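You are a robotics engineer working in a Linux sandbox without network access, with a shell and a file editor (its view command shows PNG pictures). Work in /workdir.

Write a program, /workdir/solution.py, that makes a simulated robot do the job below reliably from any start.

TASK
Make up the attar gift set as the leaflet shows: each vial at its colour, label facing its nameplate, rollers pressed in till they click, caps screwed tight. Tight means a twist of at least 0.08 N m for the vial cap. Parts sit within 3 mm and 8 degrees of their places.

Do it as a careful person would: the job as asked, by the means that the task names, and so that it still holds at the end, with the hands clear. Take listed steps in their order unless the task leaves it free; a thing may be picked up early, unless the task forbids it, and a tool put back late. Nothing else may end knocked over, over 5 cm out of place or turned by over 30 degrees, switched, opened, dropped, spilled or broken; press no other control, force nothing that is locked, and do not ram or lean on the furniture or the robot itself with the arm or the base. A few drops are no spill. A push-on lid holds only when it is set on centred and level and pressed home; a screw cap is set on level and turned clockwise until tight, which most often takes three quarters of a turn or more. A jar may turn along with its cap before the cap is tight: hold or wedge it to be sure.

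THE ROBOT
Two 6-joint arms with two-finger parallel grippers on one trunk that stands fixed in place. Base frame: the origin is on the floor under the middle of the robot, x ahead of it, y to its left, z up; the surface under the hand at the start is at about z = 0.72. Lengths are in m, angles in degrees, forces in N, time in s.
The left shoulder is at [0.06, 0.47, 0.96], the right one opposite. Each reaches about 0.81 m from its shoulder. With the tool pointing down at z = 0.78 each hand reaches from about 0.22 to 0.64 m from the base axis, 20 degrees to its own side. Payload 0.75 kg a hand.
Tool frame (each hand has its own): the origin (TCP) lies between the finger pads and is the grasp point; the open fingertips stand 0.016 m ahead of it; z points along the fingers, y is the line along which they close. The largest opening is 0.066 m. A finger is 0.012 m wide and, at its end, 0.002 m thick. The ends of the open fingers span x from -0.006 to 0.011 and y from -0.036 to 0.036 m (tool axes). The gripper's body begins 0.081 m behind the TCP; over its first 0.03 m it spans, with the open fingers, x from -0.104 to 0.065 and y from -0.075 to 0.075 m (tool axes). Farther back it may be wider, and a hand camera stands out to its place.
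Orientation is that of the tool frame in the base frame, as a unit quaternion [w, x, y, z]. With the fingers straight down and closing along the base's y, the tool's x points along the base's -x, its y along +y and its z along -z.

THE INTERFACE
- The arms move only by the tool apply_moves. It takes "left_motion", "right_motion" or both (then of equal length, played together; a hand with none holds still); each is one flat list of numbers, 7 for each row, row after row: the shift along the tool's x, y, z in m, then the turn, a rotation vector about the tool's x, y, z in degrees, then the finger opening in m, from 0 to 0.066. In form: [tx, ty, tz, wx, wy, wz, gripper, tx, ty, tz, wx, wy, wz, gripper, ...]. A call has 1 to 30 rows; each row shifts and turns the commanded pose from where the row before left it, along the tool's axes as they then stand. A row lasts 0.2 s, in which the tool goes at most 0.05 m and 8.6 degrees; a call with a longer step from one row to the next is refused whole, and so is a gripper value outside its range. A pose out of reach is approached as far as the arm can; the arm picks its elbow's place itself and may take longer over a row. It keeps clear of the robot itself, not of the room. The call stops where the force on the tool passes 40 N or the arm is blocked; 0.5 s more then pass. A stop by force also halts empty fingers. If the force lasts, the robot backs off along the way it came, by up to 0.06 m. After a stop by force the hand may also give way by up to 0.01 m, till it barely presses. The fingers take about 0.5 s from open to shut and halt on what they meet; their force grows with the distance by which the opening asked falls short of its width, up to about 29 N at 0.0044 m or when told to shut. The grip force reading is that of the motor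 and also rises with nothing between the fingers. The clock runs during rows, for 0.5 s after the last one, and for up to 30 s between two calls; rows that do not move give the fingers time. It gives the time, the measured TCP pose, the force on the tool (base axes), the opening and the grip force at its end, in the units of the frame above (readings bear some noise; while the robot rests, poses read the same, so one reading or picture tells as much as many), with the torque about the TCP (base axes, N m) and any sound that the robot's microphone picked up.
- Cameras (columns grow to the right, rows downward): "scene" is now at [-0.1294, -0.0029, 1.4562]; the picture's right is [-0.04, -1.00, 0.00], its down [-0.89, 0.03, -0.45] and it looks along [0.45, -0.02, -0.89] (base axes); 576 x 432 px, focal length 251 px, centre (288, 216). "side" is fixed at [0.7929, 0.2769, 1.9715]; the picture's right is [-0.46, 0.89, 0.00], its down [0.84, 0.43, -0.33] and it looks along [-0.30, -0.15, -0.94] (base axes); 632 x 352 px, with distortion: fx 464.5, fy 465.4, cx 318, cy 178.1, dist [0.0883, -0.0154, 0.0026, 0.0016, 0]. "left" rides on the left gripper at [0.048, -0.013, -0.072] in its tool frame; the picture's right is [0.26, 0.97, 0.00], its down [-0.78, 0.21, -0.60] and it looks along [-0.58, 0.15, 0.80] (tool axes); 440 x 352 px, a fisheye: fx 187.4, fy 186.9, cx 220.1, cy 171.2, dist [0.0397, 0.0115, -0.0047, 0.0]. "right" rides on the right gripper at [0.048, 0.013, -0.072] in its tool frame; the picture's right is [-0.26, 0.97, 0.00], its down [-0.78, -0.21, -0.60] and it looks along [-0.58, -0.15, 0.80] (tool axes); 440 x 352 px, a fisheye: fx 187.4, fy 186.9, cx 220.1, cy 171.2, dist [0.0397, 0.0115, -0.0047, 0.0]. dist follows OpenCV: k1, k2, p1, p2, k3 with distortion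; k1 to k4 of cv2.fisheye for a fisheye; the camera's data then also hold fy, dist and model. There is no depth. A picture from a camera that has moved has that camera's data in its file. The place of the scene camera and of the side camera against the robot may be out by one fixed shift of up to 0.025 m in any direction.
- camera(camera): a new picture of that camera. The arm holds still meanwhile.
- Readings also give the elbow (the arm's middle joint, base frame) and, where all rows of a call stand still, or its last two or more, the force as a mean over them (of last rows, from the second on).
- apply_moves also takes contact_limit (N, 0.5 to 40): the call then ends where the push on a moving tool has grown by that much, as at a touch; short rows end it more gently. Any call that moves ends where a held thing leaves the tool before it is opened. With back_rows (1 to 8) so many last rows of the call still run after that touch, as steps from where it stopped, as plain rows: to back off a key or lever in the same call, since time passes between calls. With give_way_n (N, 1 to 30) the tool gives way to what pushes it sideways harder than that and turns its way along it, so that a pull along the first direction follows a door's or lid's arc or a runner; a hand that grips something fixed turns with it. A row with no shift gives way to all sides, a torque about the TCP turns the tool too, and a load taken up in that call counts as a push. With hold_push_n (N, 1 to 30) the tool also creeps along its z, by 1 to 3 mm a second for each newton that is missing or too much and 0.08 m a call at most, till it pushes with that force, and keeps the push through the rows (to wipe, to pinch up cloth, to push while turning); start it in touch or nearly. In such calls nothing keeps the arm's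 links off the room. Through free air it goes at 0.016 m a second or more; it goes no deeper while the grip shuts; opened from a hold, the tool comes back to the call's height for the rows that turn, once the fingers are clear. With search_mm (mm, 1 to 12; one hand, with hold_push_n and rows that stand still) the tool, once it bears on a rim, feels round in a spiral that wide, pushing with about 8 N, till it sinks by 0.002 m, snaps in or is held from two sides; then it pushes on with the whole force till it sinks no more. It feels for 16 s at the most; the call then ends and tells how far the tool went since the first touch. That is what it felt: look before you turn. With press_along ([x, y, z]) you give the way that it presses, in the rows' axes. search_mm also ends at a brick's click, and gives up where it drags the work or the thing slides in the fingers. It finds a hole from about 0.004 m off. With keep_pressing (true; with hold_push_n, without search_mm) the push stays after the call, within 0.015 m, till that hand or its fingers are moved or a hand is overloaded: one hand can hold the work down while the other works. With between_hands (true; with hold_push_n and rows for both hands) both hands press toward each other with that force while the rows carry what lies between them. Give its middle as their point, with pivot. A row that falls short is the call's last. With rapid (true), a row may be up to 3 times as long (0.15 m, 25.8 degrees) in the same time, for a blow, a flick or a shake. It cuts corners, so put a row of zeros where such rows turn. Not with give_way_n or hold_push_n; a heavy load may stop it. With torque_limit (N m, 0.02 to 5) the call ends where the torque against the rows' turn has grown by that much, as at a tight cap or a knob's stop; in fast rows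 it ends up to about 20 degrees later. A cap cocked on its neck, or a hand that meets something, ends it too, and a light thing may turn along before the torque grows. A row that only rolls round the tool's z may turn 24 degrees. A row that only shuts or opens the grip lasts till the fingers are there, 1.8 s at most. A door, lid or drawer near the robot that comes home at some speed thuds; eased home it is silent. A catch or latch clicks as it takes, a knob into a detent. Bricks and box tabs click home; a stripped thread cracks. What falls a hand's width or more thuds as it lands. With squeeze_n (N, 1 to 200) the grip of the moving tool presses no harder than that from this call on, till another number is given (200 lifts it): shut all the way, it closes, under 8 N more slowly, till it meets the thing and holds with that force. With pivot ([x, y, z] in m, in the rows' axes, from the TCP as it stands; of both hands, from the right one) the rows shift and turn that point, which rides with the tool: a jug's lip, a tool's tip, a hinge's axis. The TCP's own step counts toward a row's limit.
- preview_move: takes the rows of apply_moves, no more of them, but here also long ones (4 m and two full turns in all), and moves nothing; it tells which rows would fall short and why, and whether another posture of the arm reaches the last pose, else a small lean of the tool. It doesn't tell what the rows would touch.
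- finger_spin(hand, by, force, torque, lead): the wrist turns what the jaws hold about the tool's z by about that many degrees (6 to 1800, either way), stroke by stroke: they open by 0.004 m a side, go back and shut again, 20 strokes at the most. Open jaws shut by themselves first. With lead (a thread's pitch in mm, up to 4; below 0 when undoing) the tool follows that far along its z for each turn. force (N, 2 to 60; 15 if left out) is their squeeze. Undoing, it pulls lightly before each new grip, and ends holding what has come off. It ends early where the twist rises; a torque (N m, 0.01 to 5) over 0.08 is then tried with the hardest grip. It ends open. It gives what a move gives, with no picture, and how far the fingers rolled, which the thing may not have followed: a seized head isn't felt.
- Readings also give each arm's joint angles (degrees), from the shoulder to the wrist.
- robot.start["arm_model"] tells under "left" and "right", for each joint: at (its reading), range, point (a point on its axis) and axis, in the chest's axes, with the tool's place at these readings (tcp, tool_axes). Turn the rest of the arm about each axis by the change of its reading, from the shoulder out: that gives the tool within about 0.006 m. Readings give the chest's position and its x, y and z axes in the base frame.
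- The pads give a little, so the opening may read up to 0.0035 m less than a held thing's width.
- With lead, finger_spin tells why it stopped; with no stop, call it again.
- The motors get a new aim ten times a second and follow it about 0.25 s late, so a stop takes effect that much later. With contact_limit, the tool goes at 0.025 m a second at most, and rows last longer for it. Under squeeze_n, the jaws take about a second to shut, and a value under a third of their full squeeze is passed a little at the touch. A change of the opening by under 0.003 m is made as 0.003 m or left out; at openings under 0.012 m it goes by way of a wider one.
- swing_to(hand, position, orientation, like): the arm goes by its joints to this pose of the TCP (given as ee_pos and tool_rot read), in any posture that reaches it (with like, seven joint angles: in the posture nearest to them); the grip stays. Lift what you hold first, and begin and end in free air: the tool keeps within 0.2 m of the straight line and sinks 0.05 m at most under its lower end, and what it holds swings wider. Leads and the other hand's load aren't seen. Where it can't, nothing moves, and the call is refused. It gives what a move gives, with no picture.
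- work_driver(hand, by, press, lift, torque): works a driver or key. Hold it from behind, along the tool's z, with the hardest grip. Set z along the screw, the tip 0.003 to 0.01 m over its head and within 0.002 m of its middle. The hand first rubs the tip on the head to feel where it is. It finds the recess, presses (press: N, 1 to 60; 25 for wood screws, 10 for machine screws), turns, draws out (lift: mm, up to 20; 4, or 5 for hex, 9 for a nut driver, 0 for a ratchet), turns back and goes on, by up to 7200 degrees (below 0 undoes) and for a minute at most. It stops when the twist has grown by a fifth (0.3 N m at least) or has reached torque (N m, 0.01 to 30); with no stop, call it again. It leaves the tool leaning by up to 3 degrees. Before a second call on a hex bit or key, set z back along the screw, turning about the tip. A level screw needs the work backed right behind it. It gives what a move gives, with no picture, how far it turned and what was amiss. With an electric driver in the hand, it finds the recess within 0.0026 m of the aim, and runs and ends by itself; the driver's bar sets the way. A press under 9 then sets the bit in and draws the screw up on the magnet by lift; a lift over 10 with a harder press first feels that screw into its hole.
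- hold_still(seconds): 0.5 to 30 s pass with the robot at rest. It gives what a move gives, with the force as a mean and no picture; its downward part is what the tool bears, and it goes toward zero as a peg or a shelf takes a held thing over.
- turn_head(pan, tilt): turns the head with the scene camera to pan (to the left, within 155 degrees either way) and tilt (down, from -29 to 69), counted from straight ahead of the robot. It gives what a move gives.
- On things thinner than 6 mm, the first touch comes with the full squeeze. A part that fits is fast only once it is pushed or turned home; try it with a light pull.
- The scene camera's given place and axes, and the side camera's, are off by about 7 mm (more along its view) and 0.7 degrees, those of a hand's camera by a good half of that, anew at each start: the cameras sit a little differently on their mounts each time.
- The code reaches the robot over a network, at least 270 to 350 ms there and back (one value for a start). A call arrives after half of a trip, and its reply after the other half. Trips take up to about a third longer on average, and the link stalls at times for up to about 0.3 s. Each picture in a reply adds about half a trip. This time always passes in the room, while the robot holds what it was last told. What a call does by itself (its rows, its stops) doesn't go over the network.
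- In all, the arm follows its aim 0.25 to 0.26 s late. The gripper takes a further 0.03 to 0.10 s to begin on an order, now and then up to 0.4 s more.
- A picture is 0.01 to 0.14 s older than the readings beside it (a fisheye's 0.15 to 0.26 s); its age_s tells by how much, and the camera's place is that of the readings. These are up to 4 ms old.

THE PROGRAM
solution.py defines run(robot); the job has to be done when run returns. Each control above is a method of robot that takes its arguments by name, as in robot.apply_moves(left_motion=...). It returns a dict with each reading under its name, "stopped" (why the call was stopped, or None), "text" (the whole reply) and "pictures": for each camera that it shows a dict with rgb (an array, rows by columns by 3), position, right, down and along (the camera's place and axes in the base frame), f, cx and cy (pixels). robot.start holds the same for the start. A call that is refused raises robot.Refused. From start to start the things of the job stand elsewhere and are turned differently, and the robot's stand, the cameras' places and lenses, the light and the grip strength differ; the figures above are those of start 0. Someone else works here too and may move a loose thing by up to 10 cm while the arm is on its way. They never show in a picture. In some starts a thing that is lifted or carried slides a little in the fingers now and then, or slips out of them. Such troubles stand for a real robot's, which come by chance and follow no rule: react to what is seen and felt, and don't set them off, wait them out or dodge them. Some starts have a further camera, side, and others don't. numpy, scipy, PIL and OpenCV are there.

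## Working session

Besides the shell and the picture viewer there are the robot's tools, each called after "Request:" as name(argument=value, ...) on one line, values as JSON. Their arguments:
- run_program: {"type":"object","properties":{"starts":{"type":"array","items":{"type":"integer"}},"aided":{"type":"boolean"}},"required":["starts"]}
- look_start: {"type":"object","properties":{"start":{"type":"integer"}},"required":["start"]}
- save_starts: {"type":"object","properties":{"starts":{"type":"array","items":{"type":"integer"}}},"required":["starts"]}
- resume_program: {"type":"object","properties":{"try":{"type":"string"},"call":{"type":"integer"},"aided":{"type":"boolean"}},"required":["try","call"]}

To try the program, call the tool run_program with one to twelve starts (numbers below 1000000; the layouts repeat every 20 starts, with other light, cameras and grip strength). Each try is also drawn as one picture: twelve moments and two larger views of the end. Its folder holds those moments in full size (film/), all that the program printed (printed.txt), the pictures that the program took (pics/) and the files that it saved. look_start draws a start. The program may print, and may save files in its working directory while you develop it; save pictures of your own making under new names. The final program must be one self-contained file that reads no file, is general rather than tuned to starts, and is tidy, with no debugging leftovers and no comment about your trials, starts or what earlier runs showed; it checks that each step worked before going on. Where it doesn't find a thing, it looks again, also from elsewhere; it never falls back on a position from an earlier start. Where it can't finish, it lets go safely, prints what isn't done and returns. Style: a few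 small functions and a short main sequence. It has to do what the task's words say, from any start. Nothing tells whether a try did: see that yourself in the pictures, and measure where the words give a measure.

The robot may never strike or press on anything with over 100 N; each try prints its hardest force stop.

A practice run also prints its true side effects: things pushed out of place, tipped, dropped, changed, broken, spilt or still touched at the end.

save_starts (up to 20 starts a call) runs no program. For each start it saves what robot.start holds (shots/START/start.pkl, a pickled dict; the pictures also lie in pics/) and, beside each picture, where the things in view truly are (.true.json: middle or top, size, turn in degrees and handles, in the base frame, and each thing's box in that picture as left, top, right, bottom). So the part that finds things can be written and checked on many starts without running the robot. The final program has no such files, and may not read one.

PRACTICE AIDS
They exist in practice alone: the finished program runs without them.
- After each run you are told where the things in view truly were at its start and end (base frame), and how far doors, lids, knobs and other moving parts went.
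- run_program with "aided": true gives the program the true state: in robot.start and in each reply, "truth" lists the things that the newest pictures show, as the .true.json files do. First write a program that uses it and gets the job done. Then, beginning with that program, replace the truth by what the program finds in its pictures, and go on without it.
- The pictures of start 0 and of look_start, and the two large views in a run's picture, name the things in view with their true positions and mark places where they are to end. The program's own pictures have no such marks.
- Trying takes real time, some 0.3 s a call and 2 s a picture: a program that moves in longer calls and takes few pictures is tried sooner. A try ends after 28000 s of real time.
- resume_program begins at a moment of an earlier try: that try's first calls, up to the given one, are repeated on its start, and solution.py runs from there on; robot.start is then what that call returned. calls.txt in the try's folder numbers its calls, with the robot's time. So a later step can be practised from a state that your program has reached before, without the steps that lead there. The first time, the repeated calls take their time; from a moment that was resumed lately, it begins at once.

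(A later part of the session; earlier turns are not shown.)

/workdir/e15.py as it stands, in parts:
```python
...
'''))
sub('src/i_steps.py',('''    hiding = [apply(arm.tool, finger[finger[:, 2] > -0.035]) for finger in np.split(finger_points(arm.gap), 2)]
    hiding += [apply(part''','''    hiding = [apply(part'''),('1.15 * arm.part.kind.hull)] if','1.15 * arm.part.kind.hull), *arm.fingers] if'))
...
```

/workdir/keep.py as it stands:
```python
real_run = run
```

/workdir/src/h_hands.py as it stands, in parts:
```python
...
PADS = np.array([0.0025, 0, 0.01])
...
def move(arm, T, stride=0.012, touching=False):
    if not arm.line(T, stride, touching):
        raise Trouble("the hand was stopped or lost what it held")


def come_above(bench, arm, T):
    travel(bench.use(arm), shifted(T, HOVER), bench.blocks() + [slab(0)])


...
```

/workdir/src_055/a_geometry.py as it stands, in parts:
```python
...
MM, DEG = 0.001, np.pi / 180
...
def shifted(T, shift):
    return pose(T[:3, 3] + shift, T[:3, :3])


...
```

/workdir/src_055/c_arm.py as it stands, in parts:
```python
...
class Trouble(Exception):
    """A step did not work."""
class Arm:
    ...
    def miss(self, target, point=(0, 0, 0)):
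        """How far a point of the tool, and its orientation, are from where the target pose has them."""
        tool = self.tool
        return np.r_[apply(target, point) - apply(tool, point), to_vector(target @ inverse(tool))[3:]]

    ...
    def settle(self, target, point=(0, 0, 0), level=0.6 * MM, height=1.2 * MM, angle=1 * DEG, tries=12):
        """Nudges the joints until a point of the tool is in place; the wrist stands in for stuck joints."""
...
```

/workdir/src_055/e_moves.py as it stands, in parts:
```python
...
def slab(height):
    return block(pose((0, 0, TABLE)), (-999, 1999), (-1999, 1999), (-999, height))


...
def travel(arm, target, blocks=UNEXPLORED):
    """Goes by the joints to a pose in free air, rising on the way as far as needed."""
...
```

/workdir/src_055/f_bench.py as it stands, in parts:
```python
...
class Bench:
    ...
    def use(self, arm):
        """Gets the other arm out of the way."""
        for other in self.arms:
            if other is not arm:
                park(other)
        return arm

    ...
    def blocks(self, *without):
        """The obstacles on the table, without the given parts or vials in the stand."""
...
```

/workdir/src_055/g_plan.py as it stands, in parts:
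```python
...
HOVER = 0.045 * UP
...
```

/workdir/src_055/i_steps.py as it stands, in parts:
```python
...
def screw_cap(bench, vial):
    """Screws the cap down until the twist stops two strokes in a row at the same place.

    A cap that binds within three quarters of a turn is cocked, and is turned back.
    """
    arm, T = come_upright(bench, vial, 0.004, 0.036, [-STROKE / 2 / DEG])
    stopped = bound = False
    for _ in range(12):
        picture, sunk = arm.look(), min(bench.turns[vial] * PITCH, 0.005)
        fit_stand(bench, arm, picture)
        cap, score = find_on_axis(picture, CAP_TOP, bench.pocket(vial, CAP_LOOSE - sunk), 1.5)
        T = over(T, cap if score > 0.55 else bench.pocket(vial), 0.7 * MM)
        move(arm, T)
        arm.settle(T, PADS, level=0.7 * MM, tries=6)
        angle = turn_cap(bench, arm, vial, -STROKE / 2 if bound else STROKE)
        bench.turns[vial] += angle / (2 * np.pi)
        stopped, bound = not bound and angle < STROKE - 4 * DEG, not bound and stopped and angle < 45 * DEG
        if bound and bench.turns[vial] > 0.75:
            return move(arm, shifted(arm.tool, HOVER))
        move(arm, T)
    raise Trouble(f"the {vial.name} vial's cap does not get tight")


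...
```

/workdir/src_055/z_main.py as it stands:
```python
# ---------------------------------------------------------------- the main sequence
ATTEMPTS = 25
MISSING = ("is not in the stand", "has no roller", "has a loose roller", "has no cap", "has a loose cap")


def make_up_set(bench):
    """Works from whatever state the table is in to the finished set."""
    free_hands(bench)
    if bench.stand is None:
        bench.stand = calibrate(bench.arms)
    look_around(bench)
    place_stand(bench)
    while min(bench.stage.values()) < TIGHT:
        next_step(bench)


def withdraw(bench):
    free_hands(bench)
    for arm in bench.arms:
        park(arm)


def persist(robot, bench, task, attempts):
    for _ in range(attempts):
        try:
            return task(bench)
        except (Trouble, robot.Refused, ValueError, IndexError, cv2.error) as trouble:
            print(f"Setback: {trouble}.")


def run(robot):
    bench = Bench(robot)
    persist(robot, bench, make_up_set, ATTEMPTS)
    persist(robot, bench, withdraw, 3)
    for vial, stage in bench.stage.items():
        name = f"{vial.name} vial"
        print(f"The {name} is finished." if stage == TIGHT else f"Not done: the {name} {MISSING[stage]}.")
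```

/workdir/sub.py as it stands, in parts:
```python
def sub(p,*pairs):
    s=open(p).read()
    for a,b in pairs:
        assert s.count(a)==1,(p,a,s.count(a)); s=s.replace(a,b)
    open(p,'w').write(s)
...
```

View /workdir/v/a.png

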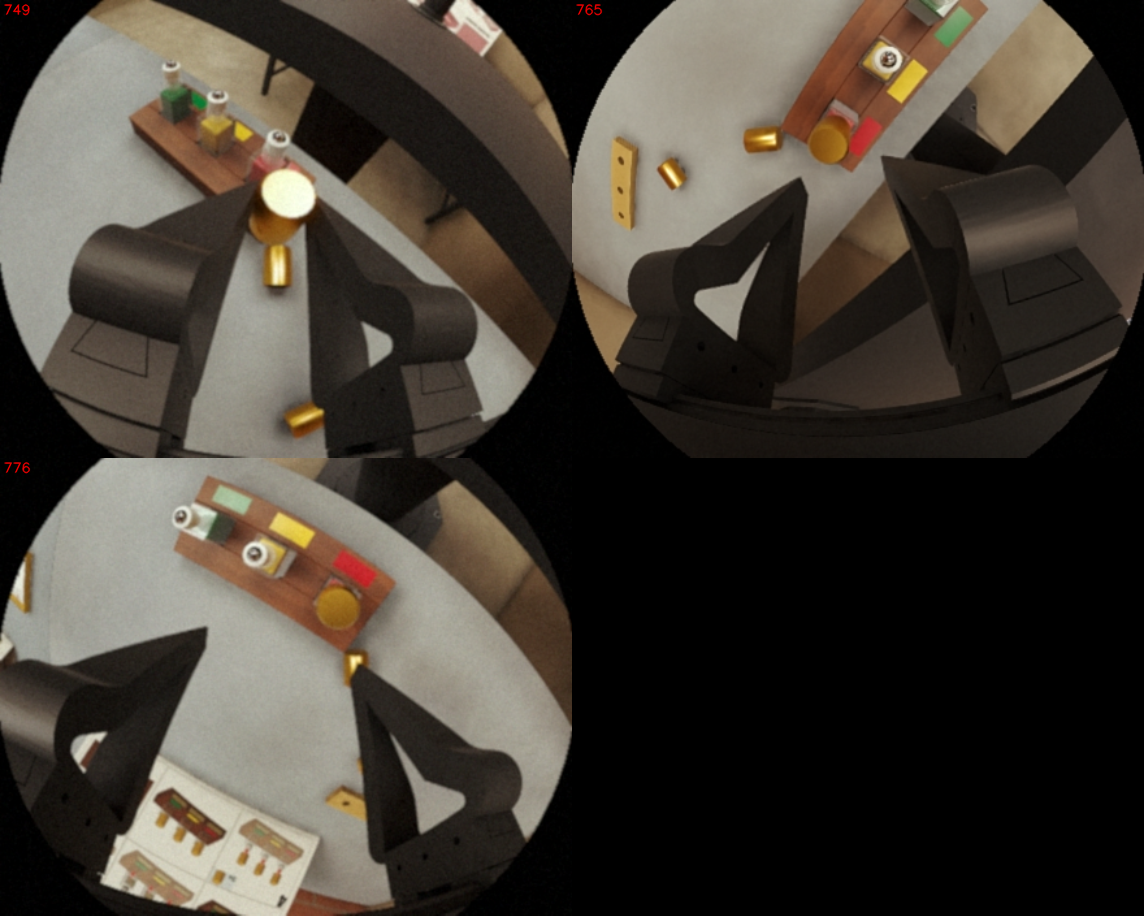

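```bash
cd /workdir && cat src/h_hands.py
```

```text
# ---------------------------------------------------------------- taking, carrying and setting down
PADS = np.array([0.0025, 0, 0.01])
SQUEEZE, LIGHT_SQUEEZE, INSIDE = 25, 3, 0.0028


def move(arm, T, stride=0.012, touching=False):
    if not arm.line(T, stride, touching):
        raise Trouble("the hand was stopped or lost what it held")


def come_above(bench, arm, T):
    travel(bench.use(arm), shifted(T, HOVER), bench.blocks() + [slab(0)])


def lower(arm, T):
    """Comes down to a pose where it may touch something, lining up just above it; returns whether the way was free."""
    above = shifted(T, 0.004 * UP)
    move(arm, above)
    arm.settle(above, PADS, level=0.8 * MM, height=0.8 * MM, tries=8)
    if arm.blocked(above):
        return False
    move(arm, T, touching=True)
    return True


def clasp(bench, arm, part, T, grasp):
    """Comes down to a grasp of a part whose pose is T, and grips; a grasp that fails is not tried again."""
    snag = block(T @ grasp.pose, (2, 3), np.array([-0.5, 0.5]) * grasp.opening / MM, (15, 16))
    if not lower(arm, T @ grasp.pose):
        bench.snags.append(snag)
        raise Trouble(f"something is in the fingers' way beside the {part.kind.name}")
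    arm.grip(0, SQUEEZE)
    if abs(arm.gap - grasp.width) > 0.004:
        bench.snags.append(snag)
        bench.mistaken.append((part.kind, part.middle))
        let_go(arm)
        raise Trouble(f"the fingers missed the {part.kind.name}")
    bench.snags.clear()


def take(bench, arm, part, T, grasp):
    """Takes a part whose pose is T from the hand's place above it, and lifts it."""
    clasp(bench, arm, part, T, grasp)
    along_pads = to_vector(inverse(arm.tool @ pose(PADS)) @ T @ grasp.pose @ pose(PADS)) * [1, 0, 1, 0, 1, 0]
    arm.part, arm.held = part, pose(PADS) @ from_vector(along_pads) @ inverse(grasp.pose @ pose(PADS))
    move(arm, shifted(arm.tool, 0.8 * HOVER))


def let_go(arm):
    """Eases the grip, so that a part can settle between the fingers, then opens and rises."""
    arm.grip(0, LIGHT_SQUEEZE)
    width = arm.gap
    for room in (0.004, 0.013):
        arm.grip(min(width + room, OPEN))
    arm.part = None
    arm.line(shifted(arm.tool, HOVER))


def set_down(bench, arm, T, blocks):
    tool = T @ inverse(arm.held)
    travel(arm, shifted(tool, 0.8 * HOVER), blocks + [slab(0)])
    lower(arm, shifted(tool, -0.5 * MM * UP))
    let_go(arm)


def find_in_hand(arm, picture, pieces, rise, tilt):
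    """Renews the pose of the upright held part from the hand's picture; it may be off by so many mm and degrees.

    Where its height is not well known, it may also have slid down in the fingers.
    """
    frame = pose(apply(arm.tool, PADS), rot_z(heading(arm.tool[:, 1]) - np.pi / 2))
    within = inverse(frame) @ arm.tool @ arm.held
    pieces = [(apply(within, corners), step, solid) for corners, step, solid in pieces]
    sigma = (1.5, 0.3, rise, 0.5, tilt, 0.7)
    fits = [fit_outline([picture], pieces, shifted(frame, -slide * MM * UP), sigma, (5, 3, 2, 2))
            for slide in ((0, 2, 4, 6, 8) if rise > 0.5 else (0,))]
    fit = max(fits, key=lambda fit: fit.score - 0.035 * abs(fit.pose[2, 3] - frame[2, 3]) / MM)
    if fit.score < 0.4:
        raise Trouble(f"the {arm.part.kind.name} has shifted in the fingers")
    arm.held = inverse(arm.tool) @ fit.pose @ within


def pick_up(bench, part, carry):
    """Looks once more from above the part, and takes it. That slanted look is not trusted along the part's axis."""
    arm, grasp = carry.arm, carry.grasp
    arm.opening = grasp.opening
    come_above(bench, arm, carry.start @ grasp.pose)
    base = pose((*part.middle[:2], part.level))
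    again = fit_resting([arm.look()], part.kind, inverse(base) @ part.pose, base, 4)
    if again.score < 0.25:
        raise Trouble(f"the {part.kind.name} has been moved")
    bench.parts.remove(part)
    lengthwise = pose((0, 0, (part.middle - again.middle) @ part.pose[:3, 2]))
    take(bench, arm, part, again.pose @ lengthwise @ inverse(part.pose) @ carry.start, grasp)


def sweep_free(bench, part):
    """Shifts a part that cannot be grasped where it lies, with the shut fingertips."""
    shift, arm, first, last = plan_sweep(bench, part)
    arm.opening = 0
    come_above(bench, arm, first)
    if lower(arm, first):
        move(arm, last, 0.005, touching=True)
        part.pose = shifted(part.pose, shift)
    move(arm, shifted(arm.tool, HOVER))


def fetch(bench, kind, vial, height):
    """Takes a loose part so that it can go to a height over the vial's pocket, setting it down on the way if need be.

    Returns the arm and the part's pose at that goal, turned to suit the grasp.
    """
    part = bench.loose(kind)
    for _ in range(7):
        known = bench.inspect(part)
        carry = plan_carry(bench, part, vial, bench.pocket(vial, height), known)
        if carry is None:
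            sweep_free(bench, part)
            continue
        pick_up(bench, part, carry)
        if carry.final:
            bench.approaches[vial].append(pointing(carry.end @ carry.grasp.pose))
            return carry.arm, carry.end
        set_down(bench, carry.arm, carry.end, bench.blocks())
        part.pose, part.level = carry.end, TABLE
        bench.parts.append(part)
    raise Trouble(f"the {kind.name} could not be grasped the right way")


def tilt_in(arm, rim, corner, inset):
    """Brings the held vial into its pocket corner first; returns whether it got in.

    rim is the vial's pose with its bottom level with the opening. The corner is dipped in at the inset,
    slid against the pocket's corner and led down along it; then the vial comes upright.
    """
    pivot, tip = apply(rim, corner), apply(arm.held, corner)
    out = unit(pivot - rim[:3, 3])
    tilted = turned(rim, pivot, np.cross(UP, out) * 12 * DEG) @ inverse(arm.held)

    def depth():
        return pivot[2] - apply(arm.tool, tip)[2]

    def go(T, aside, down):
        there = apply(arm.tool, tip) + aside * out - down * UP
        move(arm, shifted(T, there - apply(T, tip)), 0.004, touching=True)

    start = shifted(tilted, 0.004 * UP - inset * out)
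    move(arm, start)
    arm.settle(start, tip, level=0.6 * MM, tries=10)
    go(tilted, 0, 0.0045 - depth())
    for slide in (inset + 0.004, 0.007):
        go(tilted, slide, 0.001)
        go(tilted, 0, 0.011 - depth())
        if depth() > 0.0077:
            go(rim @ inverse(arm.held), 0, 0.0175 - depth())
            break
    return depth() > 0.012


def dip_in(arm, rim):
    """Lowers the held roller's stem straight into the neck; returns how deep it got.

    The way down is rehearsed above the rim until the arm repeats it without a miss.
    """
    def depth():
        return rim[2, 3] - apply(arm.tool, tip)[2]

    tip, T = arm.held[:3, 3], shifted(rim, 0.004 * UP) @ inverse(arm.held)
    out = unit((rim[:3, 3] - SHOULDER[arm.hand]) * [1, 1, 0])
    aside = 0.004 * (out + np.cross(UP, out))
    move(arm, shifted(T, 0.006 * UP))
    for _ in range(6):
        if not arm.glide(0.036 * UP + aside + arm.miss(T, tip)[:3], -aside - 0.01 * UP, -0.026 * UP):
            raise Trouble("the hand was stopped or lost what it held")
        if np.hypot(*arm.miss(T, tip)[:2]) < 0.35 * MM and abs(arm.miss(T, tip)[2]) < 0.002:
            break
    arm.glide((depth() - 0.0055) * UP)
    if 0.001 < depth() < INSIDE:
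        arm.glide(-0.004 * UP)
    return depth()


def slip_over(arm, rim):
    """Lowers the held cap over the roller, whose ball guides it; returns whether it got down."""
    for height in (0.0155, 0.009, 0.004, -0.001):
        T = shifted(rim, height * UP) @ inverse(arm.held)
        move(arm, T, 0.006, touching=height < 0.015)
        if height > 0.015:
            arm.settle(T, arm.held[:3, 3], level=0.5 * MM, tries=10)
    return (arm.tool @ arm.held)[2, 3] - rim[2, 3] < 0.004
```

```bash
cd /workdir && cat > e17.py <<'E'
from sub import *
sub('src/h_hands.py',('''def come_above(bench, arm, T):
    travel(bench.use(arm), shifted(T, HOVER), bench.blocks() + [slab(0)])
''','''def come_above(bench, arm, T):
    above = shifted(T, HOVER)
    travel(bench.use(arm), above, bench.blocks() + [slab(0)])
    if np.hypot(*arm.miss(above)[:2]) > 0.004:
        move(arm, above)
'''))
sub('src/i_steps.py',('''        arm.settle(T, PADS, level=0.7 * MM, tries=6)
        angle''','''        arm.settle(T, PADS, level=0.7 * MM, tries=6)
        if arm.miss(T)[2] < -0.008:
            raise Trouble(f"the fingers do not get round the {vial.name} vial's cap")
        angle'''))
E
python3 e17.py && cat dbuild.sh build.sh && cat exp_real.py | head -70; cat rep.sh
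```

```text
#!/bin/bash
cd /workdir; ./build.sh src/z_main.py keep.py harness.py faults.py exp_real.py "$@"
#!/bin/bash
cd /workdir
mkdir -p cal; for f in runs/*/cal_*.pkl; do [ -e "$f" ] && cp -n "$f" "cal/${f##*/cal_}"; done
for f in runs/*/ck_*.pkl; do [ -e "$f" ] && cp -n "$f" cal/; done
python - "$@" <<'PY'
import glob,sys
parts=[open(f).read().strip('\n') for f in sorted(glob.glob('src/[a-y]_*.py'))]
parts+=[open(f).read().strip('\n') for f in sys.argv[1:]]
open('solution.py','w').write('\n\n\n'.join(parts)+'\n')
PY
python -c "import solution"
_binit = Bench.__init__
def binit(s, robot): _binit(s, robot); BENCH.append(s)
Bench.__init__ = binit
_mus = make_up_set
COUNT = [0]
def make_up_set(bench):
    try: _mus(bench)
    except Exception as e:
        COUNT[0] += 1; print('TROUBLE n%d' % bench.arms[0].robot.n, e)
        if not isinstance(e, Trouble): traceback.print_exc(file=sys.stdout)
        raise
spy('next_step', lambda r, bench: checkpoint(bench, {}, ''.join(map(str, bench.stage.values()))))
spy('look_around', lambda r, bench: print('survey', ['%s %.2f %s' % (p.kind.name, p.score, p.middle[:2]) for p in bench.parts]))
_cal = calibrate
def calibrate(arms):
    stand = _cal(arms); robot = arms[0].robot
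    pickle.dump((stand, {a.hand: (a.offset, a.mount, a.mount_error) for a in arms}, truths(robot)), open('cal_%s.pkl' % '_'.join('%.4f' % v for v in start_key(robot)), 'wb'))
    print('calibrated n%d' % robot.n, [(a.offset / DEG, a.mount_error * U6) for a in arms]); return stand
def main(robot):
    real_run(robot); bench = BENCH[0]
    try:
        look_at_stand(bench, bench.arms[0]); TT = PICS[-1]['truth']; S = [t for t in TT if 'stand' in t['name']][0]
        near = [t for t in TT if np.linalg.norm(np.array(t['centre'][:2]) - S['centre'][:2]) < .07]
        verdict = 'yaws %s z %s' % ([int(wrap(t['yaw'] - S['yaw'], 360)) for t in near if 'attar vial' in t['name']], sorted(int(round(t['centre'][2] * 1e3)) for t in near if t is not S))
    except Exception as e: verdict = repr(e)
    for arm in bench.arms: park(arm)
    print('END', list(bench.stage.values()), 'troubles', COUNT[0], verdict)
    print(list(bench.stage.values()), 'troubles', COUNT[0])
#!/bin/bash
for d in /workdir/runs/$1_start*; do echo "== $(basename $d) $(grep -a "^END" $d/out.txt | cut -c1-130) | $(grep -a 'tilt_in\|dip_in\|slip_over' $d/out.txt | awk '{printf "%s%s ", substr($2,1,3), ($3=="OK"?"+":$3=="TOUCH"?".":"-")}')| turns $(grep -a 'turned n' $d/out.txt | awk '{printf "%s ", $3}')"; grep -a "TROUBLE\|Error\|SWEEP\|INJECT" $d/out.txt | cut -c1-150; done
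```

```bash
cd /workdir && cat src/f_bench.py
```

```text
# ---------------------------------------------------------------- what is where on the table
CELL = 0.002
MAP = np.moveaxis(np.mgrid[0.19:0.72:CELL, -0.46:0.52:CELL, TABLE + 0.01:1:1][..., 0], 0, -1)
RING = lathe((8, 0), (8, 10))[::6]
EMPTY, SEATED, ROLLER_SET, CLICKED, CAP_SET, TIGHT = range(6)


def level_maps(pictures, level):
    """The colours low and high above a level, as most pictures agree on them; black where none shows them."""
    layers = []
    for height, picture in itertools.product((0.01, 0.033), pictures):
        points = MAP + (level + height - MAP[0, 0, 2]) * UP
        sight, at = points - picture.eye, picture.pixels(points)
        distance = np.linalg.norm(sight, axis=2)
        shown = (lookup(picture.free, at) > 0.99) & (distance < 0.45) & (sight[..., 2] < -0.53 * distance)
        layers.append(np.ma.array(lookup(picture.light, at), mask=np.dstack([~shown] * 3)))
    return [np.ma.median(np.ma.array(stack), 0).filled(0).astype(np.float32)
            for stack in (layers[:len(pictures)], layers[len(pictures):])]


def broad(mask, size):
    """The areas of a mask that are at least so many cells across, small holes aside."""
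    closed = cv2.morphologyEx(mask.astype(np.uint8), cv2.MORPH_CLOSE, np.ones((3, 3)))
    return cv2.morphologyEx(closed, cv2.MORPH_OPEN, np.ones((size, size)))


def find_leaflet(colours):
    """The leaflet as an obstacle, from the line of its white foot."""
    far = (MAP[..., 0] > 0.58) & (MAP[..., 1] > -0.38)
    white = broad(colours[..., 0] > max(0.5 + 0.5 * np.percentile(colours[far, 0], 99), 1.27), 5) * far
    _, label, stats, _ = cv2.connectedComponentsWithStats(white)
    if len(stats) < 2 or stats[1:, cv2.CC_STAT_WIDTH].max() < 60:
        return leaflet_block(0.66)
    white = label == 1 + stats[1:, cv2.CC_STAT_WIDTH].argmax()
    columns = np.flatnonzero(white.any(0))
    x, y = MAP[white.argmax(0)[columns], columns, :2].T
    slope, foot = theilslopes(x, y, method="joint")[:2]
    return leaflet_block(foot - 0.005, -np.arctan(slope), (y[-1] / MM - 460, y[0] / MM + 460))


def find_front(colours):
    """The x of the table's front edge."""
    rows = np.median(colours[:70, (MAP[0, :, 1] > -0.05) & (MAP[0, :, 1] < 0.35)], 1)
    return MAP[1 + np.argmax(np.diff(cv2.blur(rows[:, 2] / (rows[:, 0] + 0.1), (1, 3))[:, 0])), 0, 0]


def find_clutter(odd):
    """Broad flat things, such as the rack, as obstacles."""
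    blocks = []
    for contour in cv2.findContours(broad(odd, 15), cv2.RETR_EXTERNAL, cv2.CHAIN_APPROX_SIMPLE)[0]:
        centre, size, angle = cv2.minAreaRect(contour[:, 0, ::-1].astype(np.float32))
        half = np.array(size) * CELL / MM / 2 - 1.5
        if half.max() > 35:
            T = level_pose(*(MAP[0, 0, :2] + np.array(centre) * CELL), angle * DEG, TABLE)
            blocks.append(block(T, (-half[0], half[0]), (-half[1], half[1]), (0, 13)))
    return blocks


def likeness(colours, kind):
    """How much each cell of a map looks like the middle of such a part, from 0 to 1."""
    red, green, blue = np.moveaxis(colours + 0.005, -1, 0)
    if kind is ROLLER:
        around = cv2.morphologyEx(np.where(blue < 0.006, 1, blue), cv2.MORPH_OPEN, np.ones((13, 13)))
        return cv2.GaussianBlur(np.clip(blue - np.maximum(around, 0.75), 0, 0.6) / 0.6, (0, 0), 1.5)
    like = {"cap": (blue < 0.17 * red) & (blue < 0.3 * green) & (green > 0.25 * red) & (red > 0.35),
            "khus": green > 1.2 * red,
            "rose": (green < 0.42 * red) & (blue > 0.65 * green) & (red > 0.2),
            "jasmine": (blue < 0.45 * green) & (green > 0.45 * red) & (red > 0.3)}[kind.name].astype(np.float32)
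    return 1.3 * (cv2.GaussianBlur(like, (0, 0), 3) - cv2.blur(like, (31, 31)))


def likely_spots(maps, kind, where):
    """The places where a low and a high map suggest such a part, each with its likeness, the likeliest first."""
    like = (likeness(maps[0], kind) + likeness(maps[kind in VIALS], kind)) / 2 * where
    peaks = (like > (0.2 if kind in VIALS else 0.3)) & (like >= cv2.dilate(like, np.ones((9, 9))))
    return sorted(zip(like[peaks], MAP[peaks]), key=lambda pair: -pair[0])


def best_pictures(pictures, spot, count):
    """The nearest pictures that show a spot from above."""
    shown = [p for p in pictures if p.sample(p.free, spot + RING).min() > 0.99 and unit(spot - p.eye)[2] < -0.5]
    return sorted(shown, key=lambda p: np.linalg.norm(p.eye - spot))[:count]


def apart(a, b):
    return np.linalg.norm((a - b)[:2])


def credible(found):
    """The parts that a map's likeness and a fit bear out together, unless something else there is likelier."""
    def yields(like, part, other_like, other):
        if other.kind is ROLLER or apart(part.middle, other.middle) > 0.016:
            return False
        lead = other.score - part.score
        return part.kind is ROLLER or (lead > 0.12 if part.kind is CAP else lead + other_like - like > 0.4)

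    found = [(like, part) for like, part in found if like + part.score > 0.9]
    return [replace(part, score=like + part.score) for like, part in found
            if not any(yields(like, part, *other) for other in found)]


def part_block(part):
    r, length = part.kind.radius / MM + 1, part.kind.length / MM
    return block(part.pose, (-r, r), (-r, r), (-1, length + 1), 0 if part.kind in VIALS else 4)


class Bench:
    """The arms, and where the stand, the loose parts and the obstacles were last seen."""

    def __init__(self, robot):
        self.arms = [Arm(robot, "left"), Arm(robot, "right")]
        self.stand, self.parts, self.room, self.front = None, [], list(UNEXPLORED), 0.2
        self.stage, self.tries, self.turns = (dict.fromkeys(VIALS, first) for first in (EMPTY, 0, 0.0))
        self.sounds, self.approaches = {vial: [] for vial in VIALS}, {vial: [] for vial in VIALS}
        self.mistaken, self.snags, self.rounds = [], [], 0

    def use(self, arm):
        """Gets the other arm out of the way."""
        for other in self.arms:
            if other is not arm:
                park(other)
        return arm

    def nearest(self, point):
        return min(self.arms, key=lambda arm: np.linalg.norm(point - SHOULDER[arm.hand]))

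    def loose(self, kind):
        parts = [part for part in self.parts if part.kind is kind]
        if not parts:
            raise Trouble(f"no loose {kind.name} is in sight")
        return max(parts, key=lambda part: part.score)

    def pocket(self, vial, height=0.0):
        return self.stand @ pose((POCKET_X[vial.name] * MM, 0, height))

    def blocks(self, *without):
        """The obstacles on the table, without the given parts or vials in the stand."""
        blocks = self.room + self.snags + [part_block(part) for part in self.parts if part not in without]
        for vial, stage in self.stage.items():
            if stage != EMPTY and vial not in without:
                blocks += [block(self.pocket(vial), (-13, 13), (-13, 13), (0, 32)),
                           block(self.pocket(vial), (-12, 12), (-12, 12), (20, (45, 59, 72)[stage // 2]), 6)]
        return blocks + ([] if self in without else [block(self.stand, (-88, 88), (-36, 36), (-24, 0))])

    def hiding(self):
        """The seated vials as bodies that hide what is behind them."""
        return [apply(self.pocket(vial), box((-13, 13), (-13, 13), (0, (45, 58, 70)[stage // 2])))
                for vial, stage in self.stage.items() if stage != EMPTY]

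    def off_stand(self, points):
        """How far points lie outside the stand's outline."""
        return clearance(points[..., None, :], [block(self.stand, (-88, 88), (-36, 36), (-999, 999))])

    def on_stand(self, part):
        """Whether a loose part lies on the stand or leans on it."""
        return self.off_stand(apply(part.pose, part.kind.hull)).min() < -0.002

    def maps(self, pictures, level, kind=None):
        """Maps of a level, without the stand where it is in the way or its plate looks like the kind that is sought."""
        bodies = self.hiding()
        if level < STAND_TOP:
            bodies.append(apply(self.stand, box((-89, 89), (-37, 37), (-8, 0))))
        elif kind is not ROLLER:
            x = POCKET_X.get(kind.name, 0)
            bodies.append(apply(self.stand, box((x - 18, x + 18), (-34, -16), (0,))))
        return level_maps([picture.without(bodies) for picture in pictures], level)

    def fits(self, pictures, kind, spot):
        """Fits of a part in all the ways it may be near a spot: on the table, on the stand, against it or in it."""
        pictures, off = [picture.without(self.hiding()) for picture in pictures], self.off_stand(spot)
        parts = [part for level, possible in ((TABLE, off > -0.003), (STAND_TOP, off < 0.012)) if possible
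                 for part in fit_anyhow(pictures, kind, spot, level)]
        if kind in VIALS and (off < 0.035 or best_first(parts)[0].score < 0.45):
            parts += fit_propped(pictures, kind, spot)
            parts += [fit_sunk(pictures, kind, T) for T in map(self.pocket, VIALS) if apart(T[:3, 3], spot) < 0.02]
        return best_first(parts)

    def needed(self, kind):
        """How many parts of a kind have to be loose still."""
        if kind in VIALS:
            return int(self.stage[kind] == EMPTY)
        return sum(stage < (ROLLER_SET if kind is ROLLER else CAP_SET) for stage in self.stage.values())

    def note(self, found):
        """Takes note of parts, with doubt where there was a mistake before; surplus ones only where they do no harm."""
        def doubt(part):
            return 0.4 * sum(kind is part.kind and apart(spot, part.middle) < 0.012 for kind, spot in self.mistaken)

        parts, self.parts = self.parts + [replace(part, score=part.score - doubt(part)) for part in credible(found)], []
        for part in best_first(parts):
            gaps = [apart(other.middle, part.middle) for other in self.parts if other.kind is part.kind]
            harmless = part.kind not in VIALS and not self.on_stand(part)
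            if min(gaps, default=1) > 0.01 and (harmless or len(gaps) < self.needed(part.kind)):
                self.parts.append(part)

    def survey(self):
        """Looks the table over; where parts are missing, once more, and then at the stand's top."""
        pictures = []
        for _ in range(2):
            pictures += self.table_pictures()
            self.read_table(pictures)
            sure = [part.kind for part in self.parts if part.score > 1.25 and self.off_stand(part.middle) > 0.03]
            missing = [kind for kind in KINDS if sure.count(kind) < self.needed(kind)]
            if not missing:
                return
        self.search_stand_top(missing)

    def table_pictures(self):
        """Pictures of the whole table by both hand cameras, from other places each time."""
        pictures, shift = [], rot_z(2.4 * self.rounds) @ [0.025 * bool(self.rounds), 0, 0]
        self.rounds += 1
        for arm in self.arms:
            self.use(arm)
            for x, y in ((0.32, 0.36), (0.55, 0.36), (0.55, 0.2), (0.55, 0.04), (0.32, 0.04), (0.32, 0.2)):
                target = np.array([x, y if arm.hand == "left" else -0.85 * y, TABLE]) + shift
                pictures.append(look_at(arm, target, (0.25,), UNEXPLORED, lambda sight: -3 * sight[2]))
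        return pictures

    def read_table(self, pictures):
        def beside(blocks, margin):
            return clearance(MAP[..., None, :], blocks) > margin

        maps = self.maps(pictures, TABLE)
        self.front, self.room, self.parts = find_front(maps[0]), ROBOT + [find_leaflet(maps[0])], []
        table = (MAP[..., 0] > self.front) & beside(self.blocks(), 0.003) & beside(self.room[-1:], 0.018)
        self.room += find_clutter(table & ((maps[0].min(2) < 0.6 * maps[0].max(2)) | (maps[0].min(2) > 1.5)))
        where, found = table & beside(self.room, 0.001) & (MAP[..., 1] > -0.41), []
        for kind in filter(self.needed, KINDS):
            for like, spot in likely_spots(maps, kind, where)[:6]:
                near = best_pictures(pictures, spot, 3)
                found += [(like, best_first(fit_anyhow(near, kind, spot, TABLE))[0])] if near else []
        self.note(found)

    def search_stand_top(self, kinds):
        """Looks from all sides for parts that have fallen onto the stand or against it."""
        middle, pictures, found = self.stand[:3, 3], [], []
        arm = self.use(self.nearest(middle))
        blocks = self.blocks() + [slab(0), block(self.stand, (-95, 95), (-45, 45), (0, 62))]
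        for x, y in ((0, 0), (0, -1), (1, 0), (0, 1), (-1, 0)):
            wanted = unit(self.stand[:3, :3] @ (x, y, 1.5))
            pictures.append(look_at(arm, middle, (0.17, 0.2), blocks, lambda sight: -5 * sight @ wanted))
        for kind in kinds:
            where = self.off_stand(MAP) < (0.035 if kind in VIALS else 0.004)
            for like, spot in likely_spots(self.maps(pictures, STAND_TOP, kind), kind, where)[:3]:
                near = best_pictures(pictures, spot + (STAND_TOP - TABLE) * UP, 4) or pictures
                found.append((like, self.fits(near, kind, spot)[0]))
        self.note(found)

    def refit(self, pictures, part):
        """Fits of a part where it was seen and where the pictures suggest it close by, the best first."""
        near = np.linalg.norm((MAP - part.middle)[..., :2], axis=2) < 0.022
        likely = likely_spots(self.maps(pictures, part.level, part.kind), part.kind, near)
        spots = [spot for _, spot in likely[:1] if apart(spot, part.middle) > 0.003] + [part.middle]
        return best_first(fit for spot in spots for fit in self.fits(pictures, part.kind, spot))

    def look_anew(self, arm, part, wanted, pictures):
        """A close picture of a part from about the wanted direction, but not from where the others were taken."""
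        def dislike(sight):
            again = max([sight @ unit(p.eye - part.middle) for p in pictures], default=0)
            hidden = clearance(part.middle + np.outer((0.02, 0.035, 0.05, 0.07), sight), fixed) < 0.008
            return 8 * max(again - 0.85, 0) - 2 * min(sight @ wanted, 0.65 + 0.3 * wanted[2]) + 2 * hidden

        fixed = self.blocks(*self.parts)
        return look_at(arm, part.middle, (0.135, 0.165, 0.2), self.blocks() + [slab(0)], dislike)

    def inspect(self, part):
        """Looks at a part from close by; returns whether its pose is sure, marked side and all."""
        arm, pictures, wanted, clear = self.use(self.nearest(part.middle)), [], UP, False
        arm.opening = OPEN
        for count in range(1, 7):
            pictures.append(self.look_anew(arm, part, wanted, pictures))
            if count < 2:
                continue
            best, *others = self.refit(pictures[-3:], part)
            if best.score < 0.4 and count > 2:
                break
            clear = best.score > max([0.45] + [other.score + 0.08 for other in others if not alike(best, other)])
            marks = [sum(mark_seen(p, part.kind, best.pose @ twin) for p in pictures) for twin in part.kind.twins]
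            order = np.argsort(marks)[::-1]
            part.pose, part.level, wanted = best.pose @ part.kind.twins[order[0]], best.level, UP
            known = len(order) == 1 or marks[order[0]] - marks[order[1]] > 0.8
            sights = unit(np.array([p.eye - part.middle for p in pictures]))
            if not known:
                sides = [(best.pose @ part.kind.twins[k])[:3, :3] @ part.kind.mark_side for k in order[:2]]
                wanted = min(sides, key=lambda side: max(sights @ side) - side[2])
            elif part.kind is ROLLER and max(abs(sights @ best.pose[:3, 1])) < 0.5 and count < 4:
                wanted = best.pose[:3, 1] * np.sign(best.pose[:3, 1] @ (SHOULDER[arm.hand] - part.middle))
            elif clear:
                break
        if best.score < 0.45:
            self.mistaken.append((part.kind, part.middle))
            raise Trouble(f"the {part.kind.name} is not where it was seen")
        self.parts = [other for other in self.parts if other is part or apart(other.middle, part.middle) > 0.014]
        return known and clear
```

```bash
cd /workdir && ./dbuild.sh && rm -rf src_056 && cp -r src src_056
```

```text
(no output)
```

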